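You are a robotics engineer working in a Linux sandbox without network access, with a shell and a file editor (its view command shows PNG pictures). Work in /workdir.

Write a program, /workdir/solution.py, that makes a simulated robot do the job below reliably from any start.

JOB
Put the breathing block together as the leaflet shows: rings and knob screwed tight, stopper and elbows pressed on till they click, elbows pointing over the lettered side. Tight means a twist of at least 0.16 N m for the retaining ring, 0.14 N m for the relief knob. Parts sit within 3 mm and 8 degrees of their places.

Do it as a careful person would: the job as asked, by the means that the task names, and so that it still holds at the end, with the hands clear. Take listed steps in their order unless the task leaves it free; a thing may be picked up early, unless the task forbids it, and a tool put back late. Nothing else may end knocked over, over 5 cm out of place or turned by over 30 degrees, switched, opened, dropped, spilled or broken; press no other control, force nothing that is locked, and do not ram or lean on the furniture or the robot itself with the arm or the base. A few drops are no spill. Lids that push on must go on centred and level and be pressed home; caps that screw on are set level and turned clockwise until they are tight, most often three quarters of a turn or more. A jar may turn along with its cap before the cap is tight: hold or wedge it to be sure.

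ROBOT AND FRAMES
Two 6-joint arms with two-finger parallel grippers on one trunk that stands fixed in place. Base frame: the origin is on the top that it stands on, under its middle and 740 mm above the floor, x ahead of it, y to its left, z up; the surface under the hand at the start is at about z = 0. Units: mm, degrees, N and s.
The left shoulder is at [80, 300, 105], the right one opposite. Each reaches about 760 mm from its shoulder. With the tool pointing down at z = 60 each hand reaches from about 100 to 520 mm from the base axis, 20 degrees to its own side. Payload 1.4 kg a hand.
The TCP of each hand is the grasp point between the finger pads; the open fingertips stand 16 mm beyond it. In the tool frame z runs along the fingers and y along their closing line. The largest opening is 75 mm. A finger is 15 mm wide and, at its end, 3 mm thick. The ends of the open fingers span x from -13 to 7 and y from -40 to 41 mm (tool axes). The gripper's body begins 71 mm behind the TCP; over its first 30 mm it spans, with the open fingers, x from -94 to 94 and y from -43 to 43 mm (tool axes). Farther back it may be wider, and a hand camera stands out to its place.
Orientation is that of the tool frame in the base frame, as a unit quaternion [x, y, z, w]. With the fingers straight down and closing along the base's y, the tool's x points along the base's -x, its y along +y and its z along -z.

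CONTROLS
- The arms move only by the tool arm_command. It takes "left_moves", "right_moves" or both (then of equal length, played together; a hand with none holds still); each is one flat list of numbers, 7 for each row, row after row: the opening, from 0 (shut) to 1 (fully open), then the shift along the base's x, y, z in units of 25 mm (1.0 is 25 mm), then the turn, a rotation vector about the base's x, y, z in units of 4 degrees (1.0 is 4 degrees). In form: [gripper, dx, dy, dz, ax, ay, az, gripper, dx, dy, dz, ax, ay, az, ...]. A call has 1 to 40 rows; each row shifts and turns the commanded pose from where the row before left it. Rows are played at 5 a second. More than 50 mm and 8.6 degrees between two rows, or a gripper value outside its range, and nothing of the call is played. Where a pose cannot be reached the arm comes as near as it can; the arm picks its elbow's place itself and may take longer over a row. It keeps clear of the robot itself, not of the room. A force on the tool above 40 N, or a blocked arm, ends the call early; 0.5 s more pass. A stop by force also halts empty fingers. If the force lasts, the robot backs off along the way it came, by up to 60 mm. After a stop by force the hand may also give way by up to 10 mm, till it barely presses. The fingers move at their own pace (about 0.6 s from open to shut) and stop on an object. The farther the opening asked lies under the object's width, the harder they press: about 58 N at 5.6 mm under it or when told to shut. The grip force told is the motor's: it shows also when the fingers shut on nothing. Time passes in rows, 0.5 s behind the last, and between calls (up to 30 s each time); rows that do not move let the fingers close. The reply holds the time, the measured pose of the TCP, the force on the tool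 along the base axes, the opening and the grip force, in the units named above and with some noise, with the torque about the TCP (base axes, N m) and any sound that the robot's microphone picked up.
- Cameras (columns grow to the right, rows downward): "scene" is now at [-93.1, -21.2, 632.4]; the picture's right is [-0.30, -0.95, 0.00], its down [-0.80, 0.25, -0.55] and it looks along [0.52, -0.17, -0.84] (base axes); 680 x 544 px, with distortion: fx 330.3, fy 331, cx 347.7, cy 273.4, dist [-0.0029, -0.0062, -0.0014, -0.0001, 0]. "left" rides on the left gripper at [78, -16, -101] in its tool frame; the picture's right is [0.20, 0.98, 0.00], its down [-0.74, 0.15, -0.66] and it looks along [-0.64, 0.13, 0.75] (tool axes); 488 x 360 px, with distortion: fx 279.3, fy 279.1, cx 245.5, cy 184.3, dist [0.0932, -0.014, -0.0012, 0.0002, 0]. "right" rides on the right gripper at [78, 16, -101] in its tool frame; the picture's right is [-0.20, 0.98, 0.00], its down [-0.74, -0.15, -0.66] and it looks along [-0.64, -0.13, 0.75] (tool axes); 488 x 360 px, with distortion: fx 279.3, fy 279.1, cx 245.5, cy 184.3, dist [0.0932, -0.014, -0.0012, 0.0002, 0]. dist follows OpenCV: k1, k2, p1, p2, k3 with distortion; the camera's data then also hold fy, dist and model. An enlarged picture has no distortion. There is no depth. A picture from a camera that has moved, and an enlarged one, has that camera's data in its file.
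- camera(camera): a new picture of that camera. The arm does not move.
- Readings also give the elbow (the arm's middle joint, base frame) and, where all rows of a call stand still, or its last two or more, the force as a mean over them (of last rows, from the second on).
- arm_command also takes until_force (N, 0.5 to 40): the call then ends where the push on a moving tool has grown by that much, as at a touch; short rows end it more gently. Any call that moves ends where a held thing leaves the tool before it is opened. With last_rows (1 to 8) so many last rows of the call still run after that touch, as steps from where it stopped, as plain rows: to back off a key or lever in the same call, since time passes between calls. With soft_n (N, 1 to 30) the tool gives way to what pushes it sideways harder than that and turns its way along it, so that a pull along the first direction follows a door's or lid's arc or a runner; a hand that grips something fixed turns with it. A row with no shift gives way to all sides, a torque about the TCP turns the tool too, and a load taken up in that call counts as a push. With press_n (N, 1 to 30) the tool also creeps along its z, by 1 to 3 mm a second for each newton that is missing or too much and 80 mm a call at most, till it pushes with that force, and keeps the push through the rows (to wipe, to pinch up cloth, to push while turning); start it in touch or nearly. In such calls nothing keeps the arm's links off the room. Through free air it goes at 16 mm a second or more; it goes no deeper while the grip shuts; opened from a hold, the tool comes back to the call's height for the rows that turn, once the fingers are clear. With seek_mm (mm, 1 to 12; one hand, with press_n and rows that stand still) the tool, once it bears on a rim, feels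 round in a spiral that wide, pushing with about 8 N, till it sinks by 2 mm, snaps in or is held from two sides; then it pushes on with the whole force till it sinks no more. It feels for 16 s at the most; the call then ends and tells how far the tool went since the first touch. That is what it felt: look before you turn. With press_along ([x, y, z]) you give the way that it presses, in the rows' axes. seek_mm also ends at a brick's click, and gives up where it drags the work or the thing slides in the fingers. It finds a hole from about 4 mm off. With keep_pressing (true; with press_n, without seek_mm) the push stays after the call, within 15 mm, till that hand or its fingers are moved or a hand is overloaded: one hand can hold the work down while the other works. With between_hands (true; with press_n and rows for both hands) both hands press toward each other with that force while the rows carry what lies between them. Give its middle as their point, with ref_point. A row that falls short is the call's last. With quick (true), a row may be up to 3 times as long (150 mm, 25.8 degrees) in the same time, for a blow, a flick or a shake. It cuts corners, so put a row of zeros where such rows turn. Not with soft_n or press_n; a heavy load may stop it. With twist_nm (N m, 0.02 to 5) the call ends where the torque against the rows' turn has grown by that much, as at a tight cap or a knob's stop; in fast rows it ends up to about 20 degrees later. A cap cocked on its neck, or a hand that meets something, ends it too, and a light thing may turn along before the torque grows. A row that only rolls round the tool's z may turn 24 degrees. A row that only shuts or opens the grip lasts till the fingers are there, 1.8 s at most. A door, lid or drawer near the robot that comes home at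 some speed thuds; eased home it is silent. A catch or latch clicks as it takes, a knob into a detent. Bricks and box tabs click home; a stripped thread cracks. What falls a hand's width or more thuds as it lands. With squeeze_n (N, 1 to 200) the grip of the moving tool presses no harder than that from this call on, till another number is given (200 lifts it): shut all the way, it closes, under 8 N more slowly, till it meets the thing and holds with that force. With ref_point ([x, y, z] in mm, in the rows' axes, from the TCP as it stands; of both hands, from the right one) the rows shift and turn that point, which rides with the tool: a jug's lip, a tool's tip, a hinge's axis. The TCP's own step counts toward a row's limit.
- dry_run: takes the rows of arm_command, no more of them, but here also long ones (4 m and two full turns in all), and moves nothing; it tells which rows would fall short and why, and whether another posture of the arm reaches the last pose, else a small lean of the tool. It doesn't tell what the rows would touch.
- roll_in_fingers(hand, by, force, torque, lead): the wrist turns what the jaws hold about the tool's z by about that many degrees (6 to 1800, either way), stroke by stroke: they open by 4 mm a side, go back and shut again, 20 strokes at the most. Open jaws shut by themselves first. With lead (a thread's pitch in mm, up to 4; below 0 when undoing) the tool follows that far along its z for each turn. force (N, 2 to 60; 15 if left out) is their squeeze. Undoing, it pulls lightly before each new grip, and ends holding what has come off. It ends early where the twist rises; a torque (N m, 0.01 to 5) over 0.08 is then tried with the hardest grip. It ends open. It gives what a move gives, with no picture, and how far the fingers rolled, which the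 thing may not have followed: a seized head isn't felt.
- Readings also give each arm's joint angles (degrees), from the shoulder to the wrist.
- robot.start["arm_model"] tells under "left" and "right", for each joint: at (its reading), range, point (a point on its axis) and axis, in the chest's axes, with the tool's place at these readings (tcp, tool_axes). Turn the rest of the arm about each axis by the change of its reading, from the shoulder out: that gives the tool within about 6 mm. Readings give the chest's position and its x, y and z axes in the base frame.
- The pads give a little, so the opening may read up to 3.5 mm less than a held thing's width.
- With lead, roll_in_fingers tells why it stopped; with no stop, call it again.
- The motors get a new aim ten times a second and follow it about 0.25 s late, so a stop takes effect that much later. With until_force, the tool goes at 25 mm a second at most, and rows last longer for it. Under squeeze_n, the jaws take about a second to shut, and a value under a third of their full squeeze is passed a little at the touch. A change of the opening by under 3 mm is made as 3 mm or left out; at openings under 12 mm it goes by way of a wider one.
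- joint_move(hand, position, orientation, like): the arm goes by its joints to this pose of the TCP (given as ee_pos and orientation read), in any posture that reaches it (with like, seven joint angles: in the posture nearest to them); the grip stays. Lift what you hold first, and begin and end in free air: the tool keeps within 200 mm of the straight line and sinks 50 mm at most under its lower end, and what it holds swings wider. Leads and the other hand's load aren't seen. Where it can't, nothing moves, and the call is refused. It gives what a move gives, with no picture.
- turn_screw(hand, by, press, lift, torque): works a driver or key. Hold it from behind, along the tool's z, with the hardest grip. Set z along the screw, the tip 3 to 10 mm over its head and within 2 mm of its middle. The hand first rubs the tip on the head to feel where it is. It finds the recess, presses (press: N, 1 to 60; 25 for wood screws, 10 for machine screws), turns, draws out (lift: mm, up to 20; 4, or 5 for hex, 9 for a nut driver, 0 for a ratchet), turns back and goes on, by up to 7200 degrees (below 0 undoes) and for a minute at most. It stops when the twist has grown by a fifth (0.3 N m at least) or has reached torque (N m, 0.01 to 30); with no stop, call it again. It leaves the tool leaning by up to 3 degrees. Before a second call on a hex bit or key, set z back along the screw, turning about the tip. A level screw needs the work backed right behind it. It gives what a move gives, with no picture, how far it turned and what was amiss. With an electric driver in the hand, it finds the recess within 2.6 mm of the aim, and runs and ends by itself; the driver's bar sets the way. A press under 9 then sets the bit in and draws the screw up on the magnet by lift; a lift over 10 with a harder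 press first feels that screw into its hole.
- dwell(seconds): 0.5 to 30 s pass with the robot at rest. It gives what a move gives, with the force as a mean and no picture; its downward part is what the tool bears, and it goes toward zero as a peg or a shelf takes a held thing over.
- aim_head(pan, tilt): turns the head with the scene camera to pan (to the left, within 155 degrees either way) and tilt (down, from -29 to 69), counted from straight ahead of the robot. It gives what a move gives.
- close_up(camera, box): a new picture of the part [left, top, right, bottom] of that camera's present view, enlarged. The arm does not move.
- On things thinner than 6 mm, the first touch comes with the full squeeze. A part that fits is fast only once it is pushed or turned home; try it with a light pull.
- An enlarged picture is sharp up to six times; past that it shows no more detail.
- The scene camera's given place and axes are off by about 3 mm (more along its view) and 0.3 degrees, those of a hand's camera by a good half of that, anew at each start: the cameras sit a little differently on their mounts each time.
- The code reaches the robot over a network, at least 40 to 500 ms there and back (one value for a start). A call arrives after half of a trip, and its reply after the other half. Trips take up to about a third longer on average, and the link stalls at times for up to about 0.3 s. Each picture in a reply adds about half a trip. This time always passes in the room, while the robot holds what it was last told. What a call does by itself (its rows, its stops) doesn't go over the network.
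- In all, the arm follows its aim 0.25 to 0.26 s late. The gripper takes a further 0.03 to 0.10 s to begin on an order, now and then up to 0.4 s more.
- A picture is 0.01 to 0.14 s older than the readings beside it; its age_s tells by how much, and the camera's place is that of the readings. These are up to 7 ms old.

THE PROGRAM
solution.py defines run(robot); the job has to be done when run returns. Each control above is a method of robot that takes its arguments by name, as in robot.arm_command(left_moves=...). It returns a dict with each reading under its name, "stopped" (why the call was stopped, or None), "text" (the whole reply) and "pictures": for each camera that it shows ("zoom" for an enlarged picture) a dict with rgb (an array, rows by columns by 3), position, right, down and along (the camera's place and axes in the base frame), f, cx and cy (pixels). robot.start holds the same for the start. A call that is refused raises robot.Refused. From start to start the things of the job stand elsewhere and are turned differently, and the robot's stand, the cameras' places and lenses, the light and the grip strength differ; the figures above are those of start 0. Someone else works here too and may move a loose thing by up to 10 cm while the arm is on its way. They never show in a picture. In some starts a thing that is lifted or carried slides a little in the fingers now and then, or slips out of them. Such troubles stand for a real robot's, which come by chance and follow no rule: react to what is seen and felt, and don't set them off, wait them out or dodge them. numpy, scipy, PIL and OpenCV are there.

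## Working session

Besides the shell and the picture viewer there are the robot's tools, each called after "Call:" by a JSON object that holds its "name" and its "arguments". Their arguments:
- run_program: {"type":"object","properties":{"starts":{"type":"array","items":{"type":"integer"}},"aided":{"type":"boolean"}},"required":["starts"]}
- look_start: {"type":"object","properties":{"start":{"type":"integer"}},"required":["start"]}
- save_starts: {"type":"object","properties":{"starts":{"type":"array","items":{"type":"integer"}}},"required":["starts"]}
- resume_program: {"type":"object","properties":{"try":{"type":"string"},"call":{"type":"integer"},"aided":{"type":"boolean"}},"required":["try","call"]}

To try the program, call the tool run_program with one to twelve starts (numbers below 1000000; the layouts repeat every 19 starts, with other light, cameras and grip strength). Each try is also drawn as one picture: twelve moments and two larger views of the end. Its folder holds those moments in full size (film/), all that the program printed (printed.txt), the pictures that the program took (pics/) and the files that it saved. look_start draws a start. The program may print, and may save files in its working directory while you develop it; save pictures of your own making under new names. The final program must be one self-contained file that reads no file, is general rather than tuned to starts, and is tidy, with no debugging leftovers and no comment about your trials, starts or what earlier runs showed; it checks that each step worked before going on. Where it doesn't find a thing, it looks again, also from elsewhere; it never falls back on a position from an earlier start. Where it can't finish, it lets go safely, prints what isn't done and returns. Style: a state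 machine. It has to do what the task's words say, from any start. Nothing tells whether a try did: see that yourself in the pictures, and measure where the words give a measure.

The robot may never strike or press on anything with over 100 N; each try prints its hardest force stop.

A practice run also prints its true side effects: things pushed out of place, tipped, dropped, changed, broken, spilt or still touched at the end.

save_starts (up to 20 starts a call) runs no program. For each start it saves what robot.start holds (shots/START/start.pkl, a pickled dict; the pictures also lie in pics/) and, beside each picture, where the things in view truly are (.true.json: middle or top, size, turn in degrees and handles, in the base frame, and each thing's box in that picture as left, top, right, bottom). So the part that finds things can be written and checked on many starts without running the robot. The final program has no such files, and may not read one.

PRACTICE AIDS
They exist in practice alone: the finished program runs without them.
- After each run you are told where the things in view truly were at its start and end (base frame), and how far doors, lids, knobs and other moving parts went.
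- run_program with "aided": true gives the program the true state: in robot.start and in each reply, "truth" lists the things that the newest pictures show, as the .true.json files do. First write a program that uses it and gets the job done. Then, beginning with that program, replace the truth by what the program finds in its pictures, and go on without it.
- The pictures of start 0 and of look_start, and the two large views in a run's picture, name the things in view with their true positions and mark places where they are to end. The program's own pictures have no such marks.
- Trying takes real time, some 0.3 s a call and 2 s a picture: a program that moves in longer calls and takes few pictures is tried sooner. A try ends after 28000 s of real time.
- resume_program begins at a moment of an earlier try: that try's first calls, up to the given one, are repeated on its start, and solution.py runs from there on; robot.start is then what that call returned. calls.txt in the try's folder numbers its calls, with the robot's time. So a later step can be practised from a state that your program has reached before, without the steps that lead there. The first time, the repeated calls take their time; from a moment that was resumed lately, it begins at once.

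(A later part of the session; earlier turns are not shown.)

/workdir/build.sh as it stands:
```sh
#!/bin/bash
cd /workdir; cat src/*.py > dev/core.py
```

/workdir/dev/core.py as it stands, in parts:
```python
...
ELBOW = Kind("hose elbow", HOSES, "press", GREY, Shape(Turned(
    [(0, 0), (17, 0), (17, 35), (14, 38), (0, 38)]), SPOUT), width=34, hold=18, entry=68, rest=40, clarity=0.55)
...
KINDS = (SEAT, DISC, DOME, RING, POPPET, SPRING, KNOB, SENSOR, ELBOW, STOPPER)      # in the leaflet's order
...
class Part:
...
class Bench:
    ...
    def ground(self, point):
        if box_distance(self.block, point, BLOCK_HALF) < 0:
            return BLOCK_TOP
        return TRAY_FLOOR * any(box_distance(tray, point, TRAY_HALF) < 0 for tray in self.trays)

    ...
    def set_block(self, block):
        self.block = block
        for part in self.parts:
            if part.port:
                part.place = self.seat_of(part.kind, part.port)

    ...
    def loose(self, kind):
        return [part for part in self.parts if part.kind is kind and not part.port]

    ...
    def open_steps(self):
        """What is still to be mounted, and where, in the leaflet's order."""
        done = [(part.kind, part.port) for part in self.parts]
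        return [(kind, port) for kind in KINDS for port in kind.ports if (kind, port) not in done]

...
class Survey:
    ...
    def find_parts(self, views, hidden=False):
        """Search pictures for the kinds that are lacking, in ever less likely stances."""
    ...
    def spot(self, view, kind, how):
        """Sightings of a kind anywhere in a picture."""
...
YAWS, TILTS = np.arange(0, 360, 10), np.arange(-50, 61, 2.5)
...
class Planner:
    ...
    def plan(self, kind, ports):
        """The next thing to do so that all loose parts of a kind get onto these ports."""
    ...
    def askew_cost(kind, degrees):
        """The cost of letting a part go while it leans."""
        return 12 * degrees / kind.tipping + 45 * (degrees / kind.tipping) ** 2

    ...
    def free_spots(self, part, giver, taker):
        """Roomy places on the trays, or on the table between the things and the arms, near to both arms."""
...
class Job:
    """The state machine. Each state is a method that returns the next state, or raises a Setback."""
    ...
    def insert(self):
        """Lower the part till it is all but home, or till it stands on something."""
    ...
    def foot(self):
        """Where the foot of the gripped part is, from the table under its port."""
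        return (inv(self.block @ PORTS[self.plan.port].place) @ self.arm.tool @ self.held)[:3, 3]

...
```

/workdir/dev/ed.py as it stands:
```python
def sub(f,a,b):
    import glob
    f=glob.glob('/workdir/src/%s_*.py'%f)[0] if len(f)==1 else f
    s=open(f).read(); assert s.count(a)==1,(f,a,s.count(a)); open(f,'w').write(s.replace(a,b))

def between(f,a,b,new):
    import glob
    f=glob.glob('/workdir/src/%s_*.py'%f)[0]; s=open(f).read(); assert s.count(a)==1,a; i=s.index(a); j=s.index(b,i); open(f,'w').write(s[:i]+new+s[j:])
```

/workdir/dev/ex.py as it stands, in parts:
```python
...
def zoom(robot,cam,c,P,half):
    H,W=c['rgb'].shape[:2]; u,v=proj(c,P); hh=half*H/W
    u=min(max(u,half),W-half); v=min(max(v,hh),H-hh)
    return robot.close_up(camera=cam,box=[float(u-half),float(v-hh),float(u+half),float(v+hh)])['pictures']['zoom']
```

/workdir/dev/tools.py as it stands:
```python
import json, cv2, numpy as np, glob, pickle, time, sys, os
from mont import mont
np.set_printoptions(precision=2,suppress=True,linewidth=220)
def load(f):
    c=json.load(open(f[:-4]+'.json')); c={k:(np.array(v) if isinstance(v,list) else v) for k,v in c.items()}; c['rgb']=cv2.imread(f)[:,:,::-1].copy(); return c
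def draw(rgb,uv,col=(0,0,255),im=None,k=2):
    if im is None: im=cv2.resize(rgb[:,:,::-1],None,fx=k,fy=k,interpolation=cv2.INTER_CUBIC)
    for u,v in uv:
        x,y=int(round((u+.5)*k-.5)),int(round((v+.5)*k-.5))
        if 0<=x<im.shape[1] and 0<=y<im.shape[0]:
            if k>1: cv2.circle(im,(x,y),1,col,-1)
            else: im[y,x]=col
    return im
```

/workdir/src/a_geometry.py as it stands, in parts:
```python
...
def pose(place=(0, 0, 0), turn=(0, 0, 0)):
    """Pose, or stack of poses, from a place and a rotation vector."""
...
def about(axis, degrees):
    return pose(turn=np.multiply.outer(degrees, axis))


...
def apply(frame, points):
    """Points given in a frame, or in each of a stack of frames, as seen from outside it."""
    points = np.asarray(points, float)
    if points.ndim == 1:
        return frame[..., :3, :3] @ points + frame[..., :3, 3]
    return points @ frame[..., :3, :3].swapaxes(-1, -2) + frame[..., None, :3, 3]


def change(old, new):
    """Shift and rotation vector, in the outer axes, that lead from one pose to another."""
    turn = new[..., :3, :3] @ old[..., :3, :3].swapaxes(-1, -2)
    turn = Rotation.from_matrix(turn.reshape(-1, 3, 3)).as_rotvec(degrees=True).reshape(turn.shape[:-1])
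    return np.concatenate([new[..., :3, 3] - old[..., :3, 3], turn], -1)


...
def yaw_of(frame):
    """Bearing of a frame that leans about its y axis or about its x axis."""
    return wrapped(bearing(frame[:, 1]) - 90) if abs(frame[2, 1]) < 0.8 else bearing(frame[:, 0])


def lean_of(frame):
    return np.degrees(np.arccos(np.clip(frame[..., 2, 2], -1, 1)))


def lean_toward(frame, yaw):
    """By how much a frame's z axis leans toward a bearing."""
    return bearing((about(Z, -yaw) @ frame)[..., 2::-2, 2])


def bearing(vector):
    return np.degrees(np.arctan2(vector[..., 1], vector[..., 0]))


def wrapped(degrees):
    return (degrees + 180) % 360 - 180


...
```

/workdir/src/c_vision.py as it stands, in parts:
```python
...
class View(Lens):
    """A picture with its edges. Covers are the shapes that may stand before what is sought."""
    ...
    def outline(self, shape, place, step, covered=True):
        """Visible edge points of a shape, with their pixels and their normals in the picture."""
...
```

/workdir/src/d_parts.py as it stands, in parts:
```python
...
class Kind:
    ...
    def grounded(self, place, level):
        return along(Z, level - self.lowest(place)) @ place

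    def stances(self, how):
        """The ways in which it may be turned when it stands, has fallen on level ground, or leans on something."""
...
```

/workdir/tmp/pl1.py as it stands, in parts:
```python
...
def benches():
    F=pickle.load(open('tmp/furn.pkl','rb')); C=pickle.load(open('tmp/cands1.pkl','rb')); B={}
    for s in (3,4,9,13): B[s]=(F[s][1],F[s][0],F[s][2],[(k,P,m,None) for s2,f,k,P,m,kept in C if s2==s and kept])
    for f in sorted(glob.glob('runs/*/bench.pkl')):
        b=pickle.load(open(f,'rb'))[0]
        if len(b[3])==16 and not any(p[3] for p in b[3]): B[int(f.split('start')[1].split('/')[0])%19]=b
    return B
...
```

```bash
cd /workdir && cat > tmp/e26.py <<'E'
import sys; sys.path.insert(0,'dev')
from ed import sub, between
sub('h','''                costs = put[backward] + askew / 5 + 5 * self.RELAY
''','''                righting = TILTS + np.array([[stand.lean], [-stand.lean]])
                onward = put + self.askew_cost(kind, abs(righting - np.clip(righting, -45, 55)))
                costs = put[backward] + askew / 5 + onward.min() + 5 * self.RELAY
''')
sub('h','''            for yaw, lean in product((-100, 100), (95,) if kind.round else (-90, 90)):
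                stance = about(Z, bearing(spot - giver.foot[:3, 3]) + yaw) @ about(Y, lean)
                yield Part(kind, kind.grounded(pose(spot) @ stance, spot[2]))
''','''            for yaw, lean in product(YAWS[::3], (95,) if kind.round else (-90, 90)):
                yield Part(kind, kind.grounded(pose(spot, Z * yaw) @ about(Y, lean), spot[2]))
''')
sub('h','''or, if it has fallen, also on its side and across the arm."""''','''or, if it has fallen, also on its side."""''')
E
python3 tmp/e26.py && ./build.sh && cat > tmp/pl3.py <<'E'
import sys; sys.path.insert(0,'dev'); sys.path.insert(0,'tmp')
from pl1 import *
B=benches(); rng=np.random.default_rng(int(sys.argv[1])); only=sys.argv[2:]
def settle(kind,place,level):
    st=[s for s in kind.stances('fallen')+kind.stances('upright')]
    if not Part(kind,place).lean: return place
    best=min(st,key=lambda s:norm(change(s,place)[3:]) if not kind.round else norm(s[:3,2]-place[:3,2]))
    P=pose(apply(place,kind.middle))@best@pose(-kind.middle)
    return kind.grounded(P,level)
for ki,kind in enumerate(KINDS):
  if only and str(ki) not in only: continue
  sts=[s for s in kind.stances('fallen') if abs(s[1,1]-1)<0.02 or abs(s[0,0]-1)<1e-6]
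  seen=set()
  for st in sts:
    key=tuple(np.round(st[2,:3],2))
    if key in seen: continue
    seen.add(key)
    for rep in range(3):
      s=sorted(B)[rng.integers(len(B))]
      j=Job(R); b=j.bench; b.block,b.trays,b.leaflet,ps=B[s]; b.parts=[Part(KINDS[k],P,m,port) for k,P,m,port in ps]
      for k2 in KINDS[:ki]:
        for p,port in zip(b.loose(k2),k2.ports): p.port=port
      if len(kind.ports)>1: b.loose(kind)[rng.integers(2)].port=kind.ports[rng.integers(2)]
      b.set_block(b.block)
      part=b.loose(kind)[0]; spot=part.middle*(1,1,0)
      part.place=kind.grounded(pose(spot,Z*rng.uniform(0,360))@st@pose(-kind.middle),b.ground(spot))
      o=[]; t0=time.time(); L=part.lean
      for it in range(5):
        ports=[q for kk,q in b.open_steps() if kk is kind]
        for j.planner.daring in (0,3,6):
            p=j.planner.plan(kind,ports)
            if p.cost<np.inf: break
        if p.cost==np.inf: o.append('!!!NO'); break
        extra=''
        if p.stand is not None and not p.stand.lean:
            t=p.tilt+lean_toward(p.place,yaw_of(p.place)+p.turn); extra='(put %d)'%wrapped(t)
        o.append('%s%s%d%s:%.0f%s'%(">" if p.port else "_" if p.stand.lean else "~",p.arm.side[0].upper(),p.tilt,extra,p.cost,'*'*(j.planner.daring//3)))
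        if p.port: break
        part.place=settle(kind,p.stand.place,b.ground(p.stand.middle))
      print('%-15s lean %4d/%3d bench %2d %2ds'%(kind.name,L,lean_of(st),s,time.time()-t0),' '.join(o),flush=True)
E
timeout 550 python3 tmp/pl3.py 0
```

```text
valve seat      lean   99/ 99 bench 13  1s _R-7:41 ~R-35(put 64):19 >R12:1
valve seat      lean   99/ 99 bench  4  1s ~R40(put -59):29 >R12:1
valve seat      lean   99/ 99 bench 10  1s ~R50(put -49):18 >R12:1
valve seat      lean  132/132 bench  9  2s _R-10:44 ~R50(put -49):20 >R12:1
valve seat      lean  132/132 bench  4  3s _R7:40 ~L50(put -49):16 >L10:1
valve seat      lean  132/132 bench  0  2s _R15:40 ~R50(put -49):17 >R10:1
valve seat      lean  180/180 bench 13  5s _L57:40 ~L50(put -49):17 >L12:1
valve seat      lean  180/180 bench 13  5s _L57:40 ~L50(put -49):17 >L12:1
valve seat      lean  180/180 bench  6  5s _R57:38 ~R50(put -49):17 >R10:1
valve disc      lean  127/127 bench  1  4s _R35:34 _R37:33 _R37:33 _R37:33 _R37:33
valve disc      lean  127/127 bench 12  8s _L2:53* _L35:33 _L37:32 _L37:32 _L37:32
valve disc      lean  127/127 bench 15  8s _R0:40 _L45:32 _L42:32 _L42:32 _L42:32
valve disc      lean  180/180 bench 13  6s _L47:42 _L40:32 _L27:33 _L40:33 _L27:33
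valve disc      lean  180/180 bench  6 10s _R47:40 _R37:32 _R40:32 _R40:32 _R40:32
valve disc      lean  180/180 bench  6  8s _R45:42 _R37:32 _R40:32 _R40:32 _R40:32
valve dome      lean   99/ 99 bench  7  0s ~R52(put -46):13 >R10:0
valve dome      lean   99/ 99 bench 10  1s ~R52(put -46):15 >R12:1
valve dome      lean   99/ 99 bench  5  1s ~L50(put -49):14 >L17:1
valve dome      lean  180/180 bench  5  5s _L55:39 ~R52(put -46):14 >R15:1
valve dome      lean  180/180 bench  3  5s _R52:39 ~L52(put -46):13 >R15:1
valve dome      lean  180/180 bench  6  5s _L52:39 ~L52(put -46):14 >R10:1
retaining ring  lean   89/ 89 bench  3  1s ~L40(put -50):19 >R5:4
retaining ring  lean   89/ 89 bench  9  1s ~R-10(put 80):28 >R7:3
retaining ring  lean   89/ 89 bench  7  2s _L-5:36 ~L55(put -35):13 >R10:3
retaining ring  lean  180/180 bench  9  2s _R45:42 ~R55(put -35):13 >R5:3
retaining ring  lean  180/180 bench  3  2s _R45:41 ~R-40(put 50):16 >R17:6
retaining ring  lean  180/180 bench 14  2s _R45:41 ~R52(put -37):13 >R7:3
relief poppet   lean   99/ 99 bench  3  3s _L12:34 ~L50(put -49):17 >R12:1
relief poppet   lean   99/ 99 bench 10  3s _R22:33 ~R50(put -49):17 >R10:0
relief poppet   lean   99/ 99 bench  1  2s _R-12:48* ~R50(put -49):18 >R12:1
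relief poppet   lean  180/180 bench  6  5s _L55:38 ~R50(put -49):17 >R12:1
relief poppet   lean  180/180 bench  7  5s _L55:39 ~L50(put -49):19 >R10:1
relief poppet   lean  180/180 bench  0  5s _R55:39 ~R50(put -49):19 >R12:1
relief spring   lean   89/ 89 bench  6  1s ~L37(put -52):21 >R17:1
relief spring   lean   89/ 89 bench  9  1s ~L50(put -40):17 >L15:1
relief spring   lean   89/ 89 bench 15  2s ~R45(put -45):15 >R10:2
relief knob     lean   89/ 89 bench  6  0s ~R47(put -42):14 >R7:3
relief knob     lean   89/ 89 bench  7  1s _R7:37 ~R-37(put 52):13 >R10:3
relief knob     lean   89/ 89 bench  1  1s _R5:35 ~R52(put -37):13 >R5:3
relief knob     lean  180/180 bench  6  2s _R55:41 ~R50(put -40):14 >R7:3
relief knob     lean  180/180 bench 14  2s _R55:39 ~R52(put -37):13 >R5:3
relief knob     lean  180/180 bench 14  2s _R55:39 ~R52(put -37):13 >R5:3
flow sensor     lean   89/ 89 bench 15  1s ~R50(put -40):14 >R10:1
flow sensor     lean   89/ 89 bench 15  1s ~R47(put -42):12 >R10:1
flow sensor     lean   89/ 89 bench 13  1s ~R47(put -42):19 >R12:1
hose elbow      lean   89/ 89 bench  2  2s _R27:39 ~R-32(put 57):13 >R12:1
hose elbow      lean   89/ 89 bench  3  2s ~R50(put -40):12 >R12:3
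hose elbow      lean   89/ 89 bench  3  0s !!!NO
hose elbow      lean  -89/ 89 bench  6  1s ~L47(put -42):18 >R17:3
hose elbow      lean  -89/ 89 bench  7  2s ~L-32(put 57):12 >R10:2
hose elbow      lean  -89/ 89 bench  2  1s ~R-35(put 55):13 >R15:1
hose elbow      lean    0/ 33 bench  0  1s ~L45(put 12):7 >R10:1
hose elbow      lean    0/ 33 bench  2  0s ~R15(put 48):9 >R15:1
hose elbow      lean    0/ 33 bench 14  1s ~R25(put -7):7 >R10:1
hose elbow      lean    0/ 89 bench 10  1s ~R57(put -32):9 >R10:1
hose elbow      lean    0/ 89 bench  6  0s ~L-2(put 87):50 >L27:3
hose elbow      lean    0/ 89 bench  4  0s ~L2(put 92):59 >L15:1
hose elbow      lean  180/180 bench 14  2s _R47:40 ~R47(put -42):13 >R10:1
hose elbow      lean  180/180 bench 12  3s _R45:43 ~R-32(put 57):13 >R12:1
hose elbow      lean  180/180 bench  8  3s _R47:41 ~R-35(put 55):12 >R12:1
port stopper    lean   89/ 89 bench  7  2s _R10:45 ~R50(put -40):14 >R7:1
port stopper    lean   89/ 89 bench  6  1s ~R-35(put 55):22 >R10:1
port stopper    lean   89/ 89 bench 11  1s ~R47(put -42):15 >R7:1
port stopper    lean  180/180 bench 15  2s _R47:40 ~R50(put -40):13 >R7:1
port stopper    lean  180/180 bench  3  3s _R52:51* ~L50(put -40):13 >R10:1
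port stopper    lean  180/180 bench  9  4s _R32:46 ~R50(put -40):13 >R7:1
```

```bash
cd /workdir && cat > tmp/e27.py <<'E'
import sys; sys.path.insert(0,'dev')
from ed import sub, between
sub('h','''        for spot in self.free_spots(part, giver, giver) if part.lean else ():
            for yaw, lean in product(YAWS[::3], (95,) if kind.round else (-90, 90)):
                yield Part(kind, kind.grounded(pose(spot, Z * yaw) @ about(Y, lean), spot[2]))
''','''        lying = [stance for stance in kind.stances("fallen")[::2] if 0 < abs(Part(kind, stance).lean) < 130]
        for spot, stance in product(self.free_spots(part, giver, giver), lying) if part.lean else ():
            yield Part(kind, kind.grounded(pose(spot) @ stance @ pose(-kind.middle), spot[2]))
''')
E
python3 tmp/e27.py && ./build.sh && timeout 550 python3 tmp/pl3.py 1 1 4 7 8 9; timeout 200 python3 tmp/pl1.py 3 4 13 14
```

```text
valve disc      lean  127/127 bench  7  1s ~R47(put -79):45 >R10:0
valve disc      lean  127/127 bench 15  1s ~R47(put -79):40 >R10:0
valve disc      lean  127/127 bench 13  1s ~L50(put -77):38 >R12:1
valve disc      lean  180/180 bench 13  2s _L47:53 ~L50(put -77):40 >R12:1
valve disc      lean  180/180 bench 13  2s _L47:54 ~L50(put -77):40 >R12:1
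valve disc      lean  180/180 bench  8  2s _R45:53 ~R50(put -77):39 >R12:1
relief poppet   lean   99/ 99 bench  1  3s _L-7:45 ~R50(put -49):17 >R12:1
relief poppet   lean   99/ 99 bench  7  1s ~L50(put -49):16 >R10:1
relief poppet   lean   99/ 99 bench 14  1s ~L47(put -51):33* >R12:1
relief poppet   lean  180/180 bench  3  5s _R55:40 ~L50(put -49):16 >R12:1
relief poppet   lean  180/180 bench  0  4s _R55:42 ~R50(put -49):19 >R12:1
relief poppet   lean  180/180 bench  4  4s _L52:41 ~R50(put -49):17 >R17:1
flow sensor     lean   89/ 89 bench 11  3s ~L47(put -42):13 >L10:1
flow sensor     lean   89/ 89 bench 11  3s ~R47(put -42):12 >L10:1
flow sensor     lean   89/ 89 bench  5  1s ~L50(put -40):20 >L12:1
hose elbow      lean   89/ 89 bench  8  4s _R-12:38 ~R47(put -42):12 >R12:1
hose elbow      lean   89/ 89 bench  5  3s _R5:37 ~L47(put -42):11 >L15:2
hose elbow      lean   89/ 89 bench 14  1s ~L47(put -42):12 >R15:1
hose elbow      lean  -89/ 89 bench  5  1s ~L50(put -40):12 >L12:1
hose elbow      lean  -89/ 89 bench 10  2s _R5:34 ~R-35(put 55):12 >R10:1
hose elbow      lean  -89/ 89 bench  5  3s _R25:39 ~R-35(put 55):14 >R25:3
hose elbow      lean    0/ 33 bench  8  0s ~R7(put 41):10 >R10:2
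hose elbow      lean    0/ 33 bench  8  0s ~L40(put 7):7 >L10:2
hose elbow      lean    0/ 33 bench 10  0s ~L42(put 9):7 >L15:1
hose elbow      lean    0/ 89 bench  5  0s ~L55(put -35):9 >L10:1
hose elbow      lean    0/ 89 bench  1  0s ~R55(put -35):11 >R5:2
hose elbow      lean    0/ 89 bench  4  0s ~R-7(put 82):43 >R10:2
hose elbow      lean  180/180 bench  4  3s _R47:41 ~R-32(put 57):12 >R12:1
hose elbow      lean  180/180 bench  6  3s _R47:41 ~R-35(put 55):13 >R10:2
hose elbow      lean  180/180 bench  4  3s _R47:42 ~R-32(put 57):12 >R12:1
port stopper    lean   89/ 89 bench 15  0s ~R47(put -42):15 >R7:1
port stopper    lean   89/ 89 bench 15  0s ~R50(put -40):13 >R7:1
port stopper    lean   89/ 89 bench  5  1s ~R50(put -40):13 >R10:1
port stopper    lean  180/180 bench 14  2s _R45:41 ~R50(put -40):14 >R7:1
port stopper    lean  180/180 bench 14  2s _R45:41 ~R50(put -40):14 >R7:1
port stopper    lean  180/180 bench  0  2s _R47:41 ~R47(put -42):14 >R10:1
3 4s seat>R12:1 seat>R17:1 disc>R20:5 disc>R42:10 dome>R12:1 dome>R20:2 ring>R12:4 ring>R27:8 popp>R20:2 spri>R15:1 knob>R27:6 sens>R20:2 sens>L20:3 elbo>R20:6 elbo~R37:9 elbo>L27:3 stop~R52:12 stop>R7:1
4 5s seat>L12:1 seat>R12:1 disc>R12:1 disc>L12:2 dome>R12:1 dome>L12:1 ring>R5:3 ring>L5:3 popp>L15:1 spri>L17:1 knob>R22:7 sens>R10:1 sens~L50:16 sens>L12:1 elbo>L12:1 elbo>R12:2 stop>R10:3
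13 8s seat>L12:1 seat>R10:1 disc>R10:1 disc>L15:2 dome>R12:1 dome>L12:1 ring>R2:3 ring>L7:4 popp_L22:44 popp~R50:16 popp>R12:1 spri>L12:1 knob>R7:5 sens>L10:1 sens~R47:18 sens>R12:1 elbo>L7:3 elbo~R7:8 elbo>R15:2 stop>R15:1
14 7s seat>R10:1 seat>R12:1 disc>R10:0 disc>R15:1 dome>R10:1 dome>R10:1 ring>R7:3 ring>R12:4 popp>R15:1 spri>L22:2 knob>R7:3 sens>R10:2 sens~L47:17 sens>R10:1 elbo>R17:1 elbo~R12:8 elbo>R10:2 stop>R12:3
```

```bash
cd /workdir && cat src/b_shapes.py src/c_vision.py; cat dev/dbg.py; cat dev/tools.py; cat dev/summ.py
```

```text
# ---------------------------------------------------------------------------------- shapes

class Turned:
    """A solid of revolution. Its profile runs up the outside, as (radius, height) corners."""

    def __init__(self, profile, place=pose(), unseen=(), clear=False):
        self.profile = np.array(profile, float)
        self.place, self.clear = place, clear
        self.circles = [c for i, c in enumerate(self.profile) if c[0] > 0 and i not in unseen]
        self.radius, self.top = self.profile.max(0)
        self.foot = self.profile[:, 1].min()

    def edges(self, eye, step):
        """Points and tangents of the circles and of the side outlines."""
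        eye = apply(inv(self.place), eye)
        points, tangents = [], []
        for radius, height in self.circles:
            a = np.linspace(0, 2 * np.pi, max(6, int(2 * np.pi * radius / step)), endpoint=False) + height
            points.append(np.c_[radius * np.cos(a), radius * np.sin(a), height + 0 * a])
            tangents.append(np.c_[-np.sin(a), np.cos(a), 0 * a])
        for (radius, low), (_, high) in zip(self.profile, self.profile[1:]):
            if high - low > 4 and radius < norm(eye[:2]):
                heights = np.linspace(low + 1, high - 1, max(2, int((high - low) / step)))
                for side in (-1, 1):
                    a = np.arctan2(eye[1], eye[0]) + side * np.arccos(radius / norm(eye[:2]))
                    points.append(np.outer(heights, Z) + [radius * np.cos(a), radius * np.sin(a), 0])
                    tangents.append(np.tile(Z, (len(heights), 1)))
        return apply(self.place, np.vstack(points)), np.vstack(tangents) @ self.place[:3, :3].T

    def hides(self, points, eye):
        hidden = np.zeros(len(points), bool)
        if self.clear:
            return hidden
        back = inv(self.place)
        points = apply(back, points)
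        rays = apply(back, eye) - points
        rays /= norm(rays, axis=1, keepdims=True)
        middle = Z * (self.top + self.foot) / 2
        near = norm(np.cross(middle - points, rays), axis=1) < np.hypot(self.radius, self.top - middle[2])
        p, d = points[near], rays[near]
        (r0, z0), (dr, dz) = self.profile[:-1].T, np.diff(self.profile, axis=0).T
        dz = np.where(abs(dz) < 1e-3, 1e-3, dz)
        u, v = r0 + dr / dz * (p[:, 2:] - z0), dr / dz * d[:, 2:]
        a = (d[:, :2] ** 2).sum(1, keepdims=True) - v * v + 1e-12
        b = (p[:, :2] * d[:, :2]).sum(1, keepdims=True) - u * v
        square = b * b - a * ((p[:, :2] ** 2).sum(1, keepdims=True) - u * u)
        for side in (-1, 1):
            way = (side * np.sqrt(abs(square)) - b) / a
            share = (p[:, 2:] + way * d[:, 2:] - z0) / dz
            hidden[near] |= ((square > 0) & (way > 0.35) & (share >= 0) & (share <= 1)).any(1)
        return hidden


class Lines:
    """Straight edges, given as pairs of end points."""

    def __init__(self, ends):
        self.ends = np.array(ends, float)
        self.length = norm(self.ends[:, 1] - self.ends[:, 0], axis=1).sum()

    def edges(self, eye, step):
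        points, tangents = [], []
        for a, b in self.ends:
            shares = np.linspace(0.08, 0.92, max(2, int(norm(b - a) / step)))
            points.append(a + np.outer(shares, b - a))
            tangents.append(np.tile((b - a) / norm(b - a), (len(shares), 1)))
        return np.vstack(points), np.vstack(tangents)

    def hides(self, points, eye):
        return np.zeros(len(points), bool)


def rectangle(half, height):
    corners = [(x * half[0], y * half[1], height) for x, y in ((1, 1), (-1, 1), (-1, -1), (1, -1), (1, 1))]
    return Lines(list(zip(corners, corners[1:])))


class Shape:
    """Several pieces in one frame."""

    def __init__(self, *pieces):
        self.pieces = pieces

    def edges(self, eye, step):
        points, tangents = map(np.vstack, zip(*(piece.edges(eye, step) for piece in self.pieces)))
        shown = ~self.hides(points, eye)
        return points[shown], tangents[shown]

    def hides(self, points, eye):
        return np.any([piece.hides(points, eye) for piece in self.pieces], axis=0)


class Placed:
    """A shape at a pose."""

    def __init__(self, shape, place):
        self.shape, self.place = shape, place

    def edges(self, eye, step):
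        points, tangents = self.shape.edges(apply(inv(self.place), eye), step)
        return apply(self.place, points), tangents @ self.place[:3, :3].T

    def hides(self, points, eye):
        back = inv(self.place)
        return self.shape.hides(apply(back, points), apply(back, eye))


class Fingers(Lines):
    """Both fingers at one opening, in the tool frame."""
    CORNERS = np.array([(8.36, 21.0, -50.06), (8.15, 6.32, -14.47), (7.93, 1.64, 12.61), (7.2, -0.78, 12.56),
                        (-2.62, -0.91, 12.35), (-15.03, -0.88, -1.37), (-41.88, 0.91, -31.27)])

    def __init__(self, opening):
        self.half = opening / 2
        corners = self.CORNERS + Y * self.half
        super().__init__([(a * side, b * side) for side in (X + Y + Z, X - Y + Z)
                          for a, b in zip(corners, corners[1:])])

    def hides(self, points, eye):
        rays = eye - points
        way = (8 - points[:, 0]) / rays[:, 0]
        _, y, z = (points + way[:, None] * rays).T
        thickness = np.interp(z, (-50, -14, 13), (22, 7.3, 2.7))
        hidden = (way > 0) & (z < 13.5) & (abs(y) > self.half - 1.5) & (abs(y) < self.half + thickness)
        hidden |= (way > 0) & (z < -56)
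        for side in (-1, 1):
            way = (side * (self.half - 1.5) - points[:, 1]) / (rays[:, 1] + 1e-9)
            x, _, z = (points + way[:, None] * rays).T
            hidden |= (way > 0) & (x < 8) & (z < 14) & (z < 17 + 1.1 * x)
        return hidden


# ---------------------------------------------------------------------------------- seeing

@dataclass
class Fit:
    """A fitted pose. The score is the share of the outline that lies on edges of the picture."""
    place: np.ndarray
    score: float = 0.0


class Lens:
    """Projection of one picture."""

    def __init__(self, picture, place=None):
        self.size = np.array(picture["rgb"].shape[1::-1])
        self.focal = np.array([picture["f"], picture.get("fy", picture["f"])])
        self.centre = np.array([picture["cx"], picture["cy"]])
        self.distortion = picture.get("dist", np.zeros(5))
        if place is None:
            axes = np.array([picture["right"], picture["down"], picture["along"]]).T
            place = pose(picture["position"], Rotation.from_matrix(axes).as_rotvec(degrees=True))
        self.place, self.eye = place, place[:3, 3]

    def depth(self, points):
        return (points - self.eye) @ self.place[:3, 2]

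    def pixels(self, points):
        local = (points - self.eye) @ self.place[:3, :3]
        x, y = np.moveaxis(np.clip(local[..., :2] / np.maximum(local[..., 2:], 1e-3), -2, 2), -1, 0)
        k1, k2, p1, p2, k3 = self.distortion
        r = x * x + y * y
        k = 1 + r * (k1 + r * (k2 + r * k3)) + 2 * p1 * y + 2 * p2 * x
        return np.stack([x * k + p2 * r, y * k + p1 * r], -1) * self.focal + self.centre

    def on_level(self, pixel, height):
        """The point at a given height that a pixel shows."""
        aim = np.array(pixel, float)
        for _ in range(4):
            ray = self.place[:3, :3] @ np.r_[(aim - self.centre) / self.focal, 1]
            aim += pixel - self.pixels(self.eye + ray)
        return self.eye + ray * (height - self.eye[2]) / min(ray[2], -1e-3)

    def shows(self, pixels, border=3):
        return ((pixels > border) & (pixels < self.size - 1 - border)).all(-1)

    def box_round(self, point, radius):
        """The part of the picture, enlarged six times at most, that holds a ball."""
        half = np.clip(radius * self.focal[1] / max(self.depth(point), 1) / self.size[1], 1 / 12, 1 / 2) * self.size
        middle = np.clip(self.pixels(point), half, self.size - half)
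        return np.r_[middle - half, middle + half].tolist()


class View(Lens):
    """A picture with its edges. Covers are the shapes that may stand before what is sought."""
    BINS = 8

    def __init__(self, picture, place=None, covers=()):
        super().__init__(picture, place)
        self.picture, self.covers = picture, list(covers)
        image = cv2.GaussianBlur(picture["rgb"].astype(np.float32), (0, 0), 0.8)
        self.dx, self.dy = cv2.Scharr(image, -1, 1, 0) / 32, cv2.Scharr(image, -1, 0, 1) / 32
        self.slope = np.sqrt((self.dx ** 2 + self.dy ** 2).mean(-1))
        self.grain = float(np.clip(np.quantile(self.slope[::3, ::3], 0.4), 0.3, 1.5))
        self.hsv = cv2.cvtColor(image / 255, cv2.COLOR_RGB2HSV)
        self.maps, self.masks = self.direction_maps(), {}

    def covered(self, covers):
        view = copy(self)
        view.covers = covers
        return view

    def tinted(self, tint):
        """Mask of the pixels at or beside a colour."""
        if tint not in self.masks:
            off = self.hsv - np.float32(tint[::2])
            off[..., 0] = wrapped(off[..., 0])
            self.masks[tint] = cv2.dilate((abs(off) <= tint[1::2]).all(-1).astype(np.uint8), np.ones((5, 5)))
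        return self.masks[tint]

    def sample(self, layer, pixels):
        flat = pixels.astype(np.float32).reshape(len(pixels), -1, 2)
        return cv2.remap(layer, flat, None, cv2.INTER_CUBIC).reshape(pixels.shape[:-1] + layer.shape[2:])

    def outline(self, shape, place, step, covered=True):
        """Visible edge points of a shape, with their pixels and their normals in the picture."""
        points, tangents = Placed(shape, place).edges(self.eye, step)
        shown = self.shows(self.pixels(points))
        for cover in self.covers if covered else ():
            shown[shown] = ~cover.hides(points[shown], self.eye)
        points, tangents = points[shown], tangents[shown]
        pixels = self.pixels(points)
        run = self.pixels(points + 0.05 * tangents) - pixels
        return points, pixels, run[:, ::-1] * (1, -1) / (norm(run, axis=1, keepdims=True) + 1e-12)

    def direction_maps(self):
        """For each direction, a blurred map of the edges that run that way."""
        strength = np.maximum(self.slope - 1.5 * self.grain, 0)
        strength /= strength + 4 * self.grain
        angle = np.arctan2(2 * (self.dx * self.dy).sum(-1), (self.dx ** 2 - self.dy ** 2).sum(-1))
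        return np.array([cv2.GaussianBlur(strength * (np.maximum(np.cos(angle - a), 0) ** 2 - 0.25), (0, 0), 1.3)
                         for a in np.linspace(0, 2 * np.pi, self.BINS, endpoint=False, dtype=np.float32)])

    def search(self, lines, spots, yaws, tint=None):
        """Likely poses of a large shape of straight edges among spots and yaws, the best first."""
        maps = self.maps * (1 if tint is None else self.tinted(tint))
        maps = np.array([cv2.GaussianBlur(layer, (0, 0), 1.5) for layer in maps])
        scores = []
        for yaw in yaws:
            points, tangents = Placed(lines, about(Z, yaw)).edges(self.eye, lines.length / 60)
            pixels = self.pixels(spots[:, None] + points)
            run = self.pixels(spots[:, None] + points + tangents) - pixels
            bins = np.round((bearing(run) + 90) / 180 * self.BINS).astype(int) % self.BINS
            x, y = np.moveaxis(np.clip(np.round(pixels).astype(int), 0, self.size - 1), -1, 0)
            scores.append((maps[bins, y, x] * self.shows(pixels)).mean(1))
        turns, scores = np.argmax(scores, 0), np.max(scores, 0)
        while scores.max() > 0:
            best = scores.argmax()
            yield pose(spots[best], Z * yaws[turns[best]])
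            scores[norm(spots - spots[best], axis=1) < 20] = 0

    def scan(self, shape, stances, middle, tint, step, reach=60):
        """Likely poses of a small shape anywhere in the picture, the best first. Stances are poses over the origin."""
        mask = self.tinted(tint)
        maps, found = self.maps * mask, []
        for cell in np.mgrid[reach:self.size[0] + reach:2 * reach, reach:self.size[1] + reach:2 * reach].reshape(2, -1).T:
            x, y = cell = np.minimum(cell, self.size - reach)
            if not mask[y - reach:y + reach, x - reach:x + reach].any():
                continue
            for stance in stances:
                centre = apply(stance, middle)
                spot = self.on_level(cell, centre[2])
                if self.depth(spot) > 2 * self.focal[0]:
                    break
                _, pixels, normals = self.outline(shape, pose(spot - centre) @ stance, step, covered=False)
                scores = self.shift_scores(maps, pixels, normals, reach)
                shift = np.array(cv2.minMaxLoc(scores)[3]) - reach
                found.append(Fit(pose(self.on_level(cell + shift, centre[2]) - centre) @ stance, scores.max()))
        return sorted(found, key=lambda fit: -fit.score)

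    def shift_scores(self, maps, pixels, normals, reach):
        """How well an outline matches at each shift of up to so many pixels."""
        bins = np.round(bearing(normals) / 180 * self.BINS).astype(int) % self.BINS
        scores = np.zeros((2 * reach + 1, 2 * reach + 1), np.float32)
        for (x, y), k in zip((np.round(pixels).astype(int) - reach).tolist(), bins):
            patch = maps[k][max(y, 0):y + 2 * reach + 1, max(x, 0):x + 2 * reach + 1]
            top, left = max(-y, 0), max(-x, 0)
            scores[top:top + patch.shape[0], left:left + patch.shape[1]] += patch
        return scores / max(len(pixels), 1)

    def crossings(self, pixels, normals, reach, count):
        """Offsets and weights of the strongest edges met along each normal."""
        ways = np.arange(-reach - 1, reach + 1.01, 0.5)
        probes = pixels[:, None] + normals[:, None] * ways[:, None]
        dx, dy = self.sample(self.dx, probes), self.sample(self.dy, probes)
        nx, ny = normals.T.astype(np.float32)[:, :, None, None]
        across = np.sqrt(((dx * nx + dy * ny) ** 2).mean(-1))
        aslant = np.sqrt(((dy * nx - dx * ny) ** 2).mean(-1))
        a, b, c = across[:, :-2], across[:, 1:-1], across[:, 2:]
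        strength = np.maximum(b - 1.5 * aslant[:, 1:-1] - self.grain, 0)
        weights = np.where((b > a) & (b >= c), strength / (strength + 3 * self.grain), 0)
        offsets = ways[1:-1] + 0.25 * (a - c) / np.minimum(a - 2 * b + c, -1e-6)
        best = np.argsort(-weights, 1)[:, :count]
        return np.take_along_axis(offsets, best, 1).astype(np.float32), np.take_along_axis(weights, best, 1)

    def rates(self, points, pivot):
        """Pixels that each point moves for a unit of shift, and of turn about the pivot."""
        arms = np.radians(points - pivot)
        moves = np.stack([axis + 0 * arms for axis in (X, Y, Z)] + [np.cross(axis, arms) for axis in (X, Y, Z)], 1)
        return (self.pixels(points[:, None] + 0.01 * moves) - self.pixels(points)[:, None]) / 0.01

    def locate(self, shape, guess, doubt, middle, step, peaks=2):
        """Fit a shape near a guessed pose. Doubt gives the guess's likely error in shift and turn."""
        doubt = np.maximum(np.array(doubt, float), 1e-3)
        points, pixels, normals = self.outline(shape, guess, step)
        if len(points) < 20:
            return Fit(guess)
        prior = np.diag(doubt ** -2)
        rate = self.rates(points, apply(guess, middle)).mean(0)
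        spread = inv(prior + rate @ rate.T / 2)
        reach = int(np.clip(3 * norm(rate * doubt[:, None], axis=0).max(), 3, 120))
        scores = self.shift_scores(self.maps, pixels, normals, reach)
        tops = np.argwhere((scores == cv2.dilate(scores, np.ones((11, 11)))) & (scores >= 0.6 * scores.max()))
        tops = sorted(tops, key=lambda top: -scores[tuple(top)])[:peaks]
        scatter = np.random.default_rng(0).normal(size=(40, 6)) @ np.linalg.cholesky(spread).T
        scatter[0] = 0
        fits = [Fit(guess)]
        for top in tops:
            fit = Fit(changed(guess, spread @ rate @ (top[::-1] - reach) / 2, middle))
            for trials, span, blur in ((scatter, 14, 3.0), (0.3 * scatter[:10], 5, 1.5), (scatter[:1], 3, 0.8)):
                fit = self.refine(shape, fit.place, guess, prior, middle, step, trials, span, blur)
            fits.append(fit)
        return max(fits, key=lambda fit: fit.score)

    def refine(self, shape, place, guess, prior, middle, step, trials, span, blur):
        """Draw the outline onto the nearest edges from several trial poses and keep the best."""
        points, pixels, normals = self.outline(shape, place, step)
        if len(points) < 20:
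            return Fit(place)
        offsets, weights = self.crossings(pixels, normals, span, 2 + span // 4)
        slopes = np.einsum("nij,nj->ni", self.rates(points, apply(place, middle)), normals)
        drift = change(guess @ pose(middle), place @ pose(middle))
        trust = 300 / max(len(points), 150)
        for width in np.geomspace(blur, max(blur / 2.5, 0.7), 8):
            misses = offsets - (trials @ slopes.T).astype(np.float32)[..., None]
            pulls = weights * np.exp(misses ** 2 * np.float32(-0.5 / width ** 2))
            nearest = pulls.argmax(-1)[..., None]
            miss, pull = (np.take_along_axis(a, nearest, -1)[..., 0] for a in (misses, pulls))
            stiffness = trust * (pull[:, None] * slopes.T) @ slopes + prior
            force = trust * (pull * miss) @ slopes - (drift + trials) @ prior
            trials = trials + np.linalg.solve(stiffness, force[..., None])[..., 0]
        best = pull.sum(1).argmax()
        return Fit(changed(place, trials[best], middle), float(pull[best].mean()))

    def tally(self, shape, place, step):
        """The points of a placed shape that lie within about a millimetre of an edge, less those that do not."""
        _, pixels, normals = self.outline(shape, place, step)
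        if len(pixels) < 20:
            return 0.0
        scale = self.focal[0] / self.depth(place[:3, 3])
        offsets, weights = self.crossings(pixels, normals, int(2 * scale) + 1, 3)
        return ((weights * np.exp(-(offsets / 1.2 / scale) ** 2)).max(1) - 0.3).sum()

    def support(self, shape, place, tint, step):
        """How well a placed shape is borne out by edges on all of its sides, and by its colour."""
        _, pixels, normals = self.outline(shape, place, step)
        if len(pixels) < 20 or not self.shows(self.pixels(Placed(shape, place).edges(self.eye, step)[0])).mean() > 0.7:
            return 0.0
        offsets, weights = self.crossings(pixels, normals, 3, 2)
        pulls = (weights * np.exp(-offsets ** 2)).max(1)
        outward = normals * np.sign(((pixels - pixels.mean(0)) * normals).sum(1, keepdims=True))
        sides = (bearing(outward) // 45 % 8).astype(int)
        counts = np.bincount(sides)
        shares = (np.bincount(sides, pulls) + pulls.mean()) / (counts + 1)
        x, y = np.round(pixels).astype(int).T
        return float(np.sqrt(self.tinted(tint)[y, x].mean()) / np.mean(1 / (shares + 0.02)))
from core import *
import core, pickle, time, traceback, os, resource
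from tools import draw, mont
np.set_printoptions(precision=2,suppress=True,linewidth=200)
N=[0]; BEN=[]; J=[None]; T0=time.time(); ST=['']
def fmt(x):
    if isinstance(x,np.ndarray): return '['+' '.join('%.1f'%v for v in x.ravel())+']'
    return '%.2f'%x if isinstance(x,(float,np.floating)) else str(x)
def note(*a): open('notes.txt','a').write(' '.join(map(fmt,a))+'\n')
def shot(view,shape,place,label,extra=None):
    os.makedirs('ov',exist_ok=True); N[0]+=1
    im=draw(view.picture['rgb'],view.outline(shape,place,1.5)[1],k=1); cv2.putText(im,'%d %s'%(N[0],label),(4,350),0,.5,(0,0,255)); cv2.imwrite('ov/%03d.jpg'%N[0],im)
    pic=dict(view.picture); pic['rgb']=cv2.imencode('.jpg',pic['rgb'],[1,97])[1]
    pickle.dump((pic,view.place,view.covers,place,label,extra),open('ov/%03d.pkl'%N[0],'wb')); return '#%d'%N[0]
_sight=core.sight; LAST=[]
def sight2(view,guess,*a,**k):
    p=_sight(view,guess,*a,**k)
    if guess.port: note('  mounted',guess.kind.name,p.merit,change(guess.place,p.place))
    if ST[0] not in ('survey','search'): LAST.append((view,guess.place,p))
    return p
core.sight=sight2
_loc=View.locate; LB=[]
def loc(self,shape,guess,*a,**k):
    f=_loc(self,shape,guess,*a,**k)
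    if getattr(shape,'pieces',[0])[0] is BLOCK: LB[:]=[(self,guess,f,shape)]
    return f
View.locate=loc
def after(cls,name,post,pre=None):
    f=getattr(cls,name)
    def g(self,*a,**k):
        if pre: pre(self,*a,**k)
        r=None
        try: r=f(self,*a,**k); return r
        finally:
            try: post and post(self,r,*a,**k)
            except Exception: note('dbg error',traceback.format_exc())
    setattr(cls,name,g)
CALLS=[0]
for st in State:
    n=st.name.lower()
    if hasattr(Job,n):
        def pre(self,n=n): ST[0]=n; J[0]=self; note(n.upper(),'call',CALLS[0],'t',max(a.reply['t'] for a in self.arms),'real',int(time.time()-T0),'cpu',int(time.process_time()),'mb',resource.getrusage(0).ru_maxrss//1024)
        after(Job,n,None,pre)
def p_part(self,r,*a):
    v,g,p=LAST[-1]; note('  part',p.merit,change(g,p.place),shot(v,p.kind.shape,p.place,p.kind.name+' part',g)); LAST.clear()
after(Job,'see_part',p_part)
def p_held(self,r):
    if not LAST: return
    v,g,p=LAST[0]; H=v.covers[0].place@self.held; note('  held',' '.join('%.2f'%x[2].merit for x in LAST),change(g,H),'w',self.arm.width,shot(v,p.kind.shape,H,p.kind.name+' held',g)); LAST.clear()
after(Job,'see_held',p_held,lambda s:LAST.clear())
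def p_block(self,r,**k):
    v,g,f,sh=LB[0]; P=PORTS[self.plan.port].place@along(Z,55); note('  block',f.score,change(g@P,f.place@P),'foot',self.foot() if self.held is not None else '',shot(v,sh,f.place,'block',(g,sh)))
after(Job,'see_block',p_block)
def p_check(self,r):
    if not LAST: return
    v,g,p=LAST[0]; note('  check',p.kind.name,p.merit,change(g,p.place),shot(v,p.kind.shape,p.place,p.kind.name+' check',g)); LAST.clear()
after(Job,'check',p_check,lambda s:LAST.clear())
def p_play(self,r,aims,**k):
    j=J[0]
    for l in self.reply['text'].split('\n'):
        if 'short' in l or 'reach' in l: note('>> TEXT',l[:300])
    if ST[0] in ('insert','screw','press','align','unscrew') and j.held is not None: note('   ',j.foot(),'F',self.force,'M',self.moment[2],'spin',int(j.spin),'w',self.width,r or '',self.reply.get('heard') or '')
    elif ST[0] in ('grasp','set_down') or r or self.reply.get('heard') or norm(change(self.goal,self.tool)[:3])>4: note('    miss',change(self.goal,self.tool)[:3],'z',apply(self.tool,TIP)[2],'F',self.force,'w',self.width,r or '',self.reply.get('heard') or '')
after(Arm,'play',p_play)
after(Arm,'calibrate',lambda s,r,x:note('  cal',s.side,r,s.errors if len(x)>3 else ''))
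def p_update(self,r):
    b=self.bench; BEN.append((b.block,b.trays,b.leaflet,[(KINDS.index(p.kind),p.place,p.merit,p.port) for p in b.parts])); pickle.dump(BEN,open('bench.pkl','wb'))
    if b.block is not None: note('  block',b.block[:2,3],yaw_of(b.block),len(b.trays),b.leaflet is not None,'views',len(self.views),'weak',[(p.kind.name,round(p.merit,2),round(p.lean),p.port) for p in b.parts if p.merit<.78 or p.lean],'lack',[k.name for k in b.lacking()])
after(Survey,'update',p_update)
def p_plan(self,r,*a):
    if r and r.arm: note('  PLAN',r.part.kind.name,r.arm.side,'cost',r.cost,'at',r.part.middle,'turn',r.turn,'tilt',r.tilt,r.port,'lean',r.part.lean,*((r.stand.middle,r.stand.lean) if r.stand is not None else ()))
after(Planner,'plan',p_plan)
class Count:
    def __init__(s,r): s._r=r
    def __getattr__(s,n):
        a=getattr(s._r,n)
        if n in ('arm_command','camera','close_up','aim_head','dwell','joint_move'): CALLS[0]+=1
        return a
def run(robot):
    try: core.run(Count(robot))
    except Exception: note(traceback.format_exc()); raise SystemExit(1)
core.print=lambda *a:note('>>',*a)
import json, cv2, numpy as np, glob, pickle, time, sys, os
from mont import mont
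np.set_printoptions(precision=2,suppress=True,linewidth=220)
def load(f):
    c=json.load(open(f[:-4]+'.json')); c={k:(np.array(v) if isinstance(v,list) else v) for k,v in c.items()}; c['rgb']=cv2.imread(f)[:,:,::-1].copy(); return c
def draw(rgb,uv,col=(0,0,255),im=None,k=2):
    if im is None: im=cv2.resize(rgb[:,:,::-1],None,fx=k,fy=k,interpolation=cv2.INTER_CUBIC)
    for u,v in uv:
        x,y=int(round((u+.5)*k-.5)),int(round((v+.5)*k-.5))
        if 0<=x<im.shape[1] and 0<=y<im.shape[0]:
            if k>1: cv2.circle(im,(x,y),1,col,-1)
            else: im[y,x]=col
    return im
import sys,re,glob
for d in sorted(glob.glob('/workdir/runs/%s*/notes.txt'%sys.argv[1])):
    L=open(d).read().split('\n'); o=[]; st=''; last=prev=''
    for l in L:
        w=l.split()
        if not w: continue
        if l[0]!=' ' and len(w)>2 and w[1]=='call': st=w[0]; call=w[2]; last=l
        if w[0]=='PLAN': o.append('%s%s%s%s:%.0f'%(w[2][:4],'~' if 'None' in l else '>',w[3][0].upper(),l.split('tilt ')[1].split('.')[0],float(w[5])))
        elif w[0]=='>>':
            if 'N m after' in l: o.append('(%s,%s)'%(w[-6],w[-2]))
            elif ' is on the ' in l or 'put down for' in l: pass
            elif l==prev or ('Not done' in l and 'Not done' in prev): o.append('!')
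            else: o.append('<!%s %s>'%(call,l[3:130].replace('the ',''))); prev=l
        elif w[0] in('part','held','block','check') and '#' in w[-1]:
            m=max(map(float,re.findall(r'-?\d+\.\d+',l.split('[')[0]))); v=list(map(float,l.split('[')[1].split(']')[0].split()))
            lim={'part':.6,'held':.55,'block':.26,'check':.6}[w[0]]; big=40>max(map(abs,v))>{'part':9,'held':4,'block':3.5,'check':2.2}[w[0]]
            if m<lim or big: o.append('[%s %.2f %s%s]'%(w[0],m,w[-1],' d%.0f'%max(map(abs,v)) if big else ''))
        elif 'Traceback' in l or 'Error' in l: o.append('\n'+l)
        if 'thud' in l or 'crack' in l: o.append('THUD' if 'thud' in l else 'CRACK')
    print(d.split('/')[-2],last,'\n  ',' '.join(o))
```

```bash
cd /workdir && cat > tmp/sv5.py <<'E'
import sys; sys.path.insert(0,'dev'); sys.path.insert(0,'tmp')
from pl1 import *
def mk(run,i):
    j=Job(R); b=j.bench; BEN=pickle.load(open('runs/%s/bench.pkl'%run,'rb'))
    b.block,b.trays,b.leaflet,ps=BEN[i]; b.parts=[Part(KINDS[k],P,m,port) for k,P,m,port in ps]; return j,b
j,b=mk('021_start33',-1)
print([(p.kind.name,round(p.merit,2),p.port) for p in b.parts if not p.port])
b.parts=[p for p in b.parts if p.port or p.merit>.78]
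v=View(load('runs/021_start33/pics/678_zoom.png')); t0=time.process_time()
j.surveyor.find_parts([v]); print(time.process_time()-t0)
im=None
for p in b.parts:
    if not p.port: print(p.kind.name,p.merit,p.middle,lean_of(p.place),p.lean); im=draw(v.picture['rgb'],v.outline(p.kind.shape,p.place,2)[1],im=im)
cv2.imwrite('tmp/a.png',im)
for run in ('021_start26','021_start20'):
    j,b=mk(run,0)
    print(run,[(round(p.merit,2),p.middle,round(yaw_of(p.place))) for p in b.loose(ELBOW)])
    b.parts=[]; vs=[View(load(f)) for f in sorted(glob.glob('runs/%s/pics/*zoom.png'%run))[:3]]; t0=time.process_time()
    j.surveyor.find_parts(vs); print(time.process_time()-t0,len(b.parts),[(round(p.merit,2),p.middle,round(yaw_of(p.place))) for p in b.loose(ELBOW)])
E
python3 tmp/sv5.py; ls runs/021_start26; grep -i elbow runs/021_start26/*.txt | grep -v notes | head
```

```text
[('port stopper', 0.95, None)]
13.060435752
port stopper 0.949576451736322 [ 419.96 -518.94   18.65] 0.5268674630729817 0.0
021_start26 [(1.01, array([ 308.74, -663.54,   27.01]), 73), (0.81, array([364.74, 119.53,  27.02]), 175)]
8.234794040999999 16 [(1.01, array([ 308.74, -663.54,   27.01]), 73), (0.95, array([364.77, 119.47,  27.05]), -99)]
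021_start20 [(0.81, array([ 388.81, -501.19,   27.01]), -90), (0.75, array([271.01, 233.43,  26.99]), 109)]
10.578000414999998 16 [(0.89, array([270.97, 233.4 ,  27.02]), -70), (0.82, array([ 388.76, -501.24,   26.99]), -90)]
bench.pkl
calls.txt
film
film.png
notes.txt
ov
pics
printed.txt
solution.py
```

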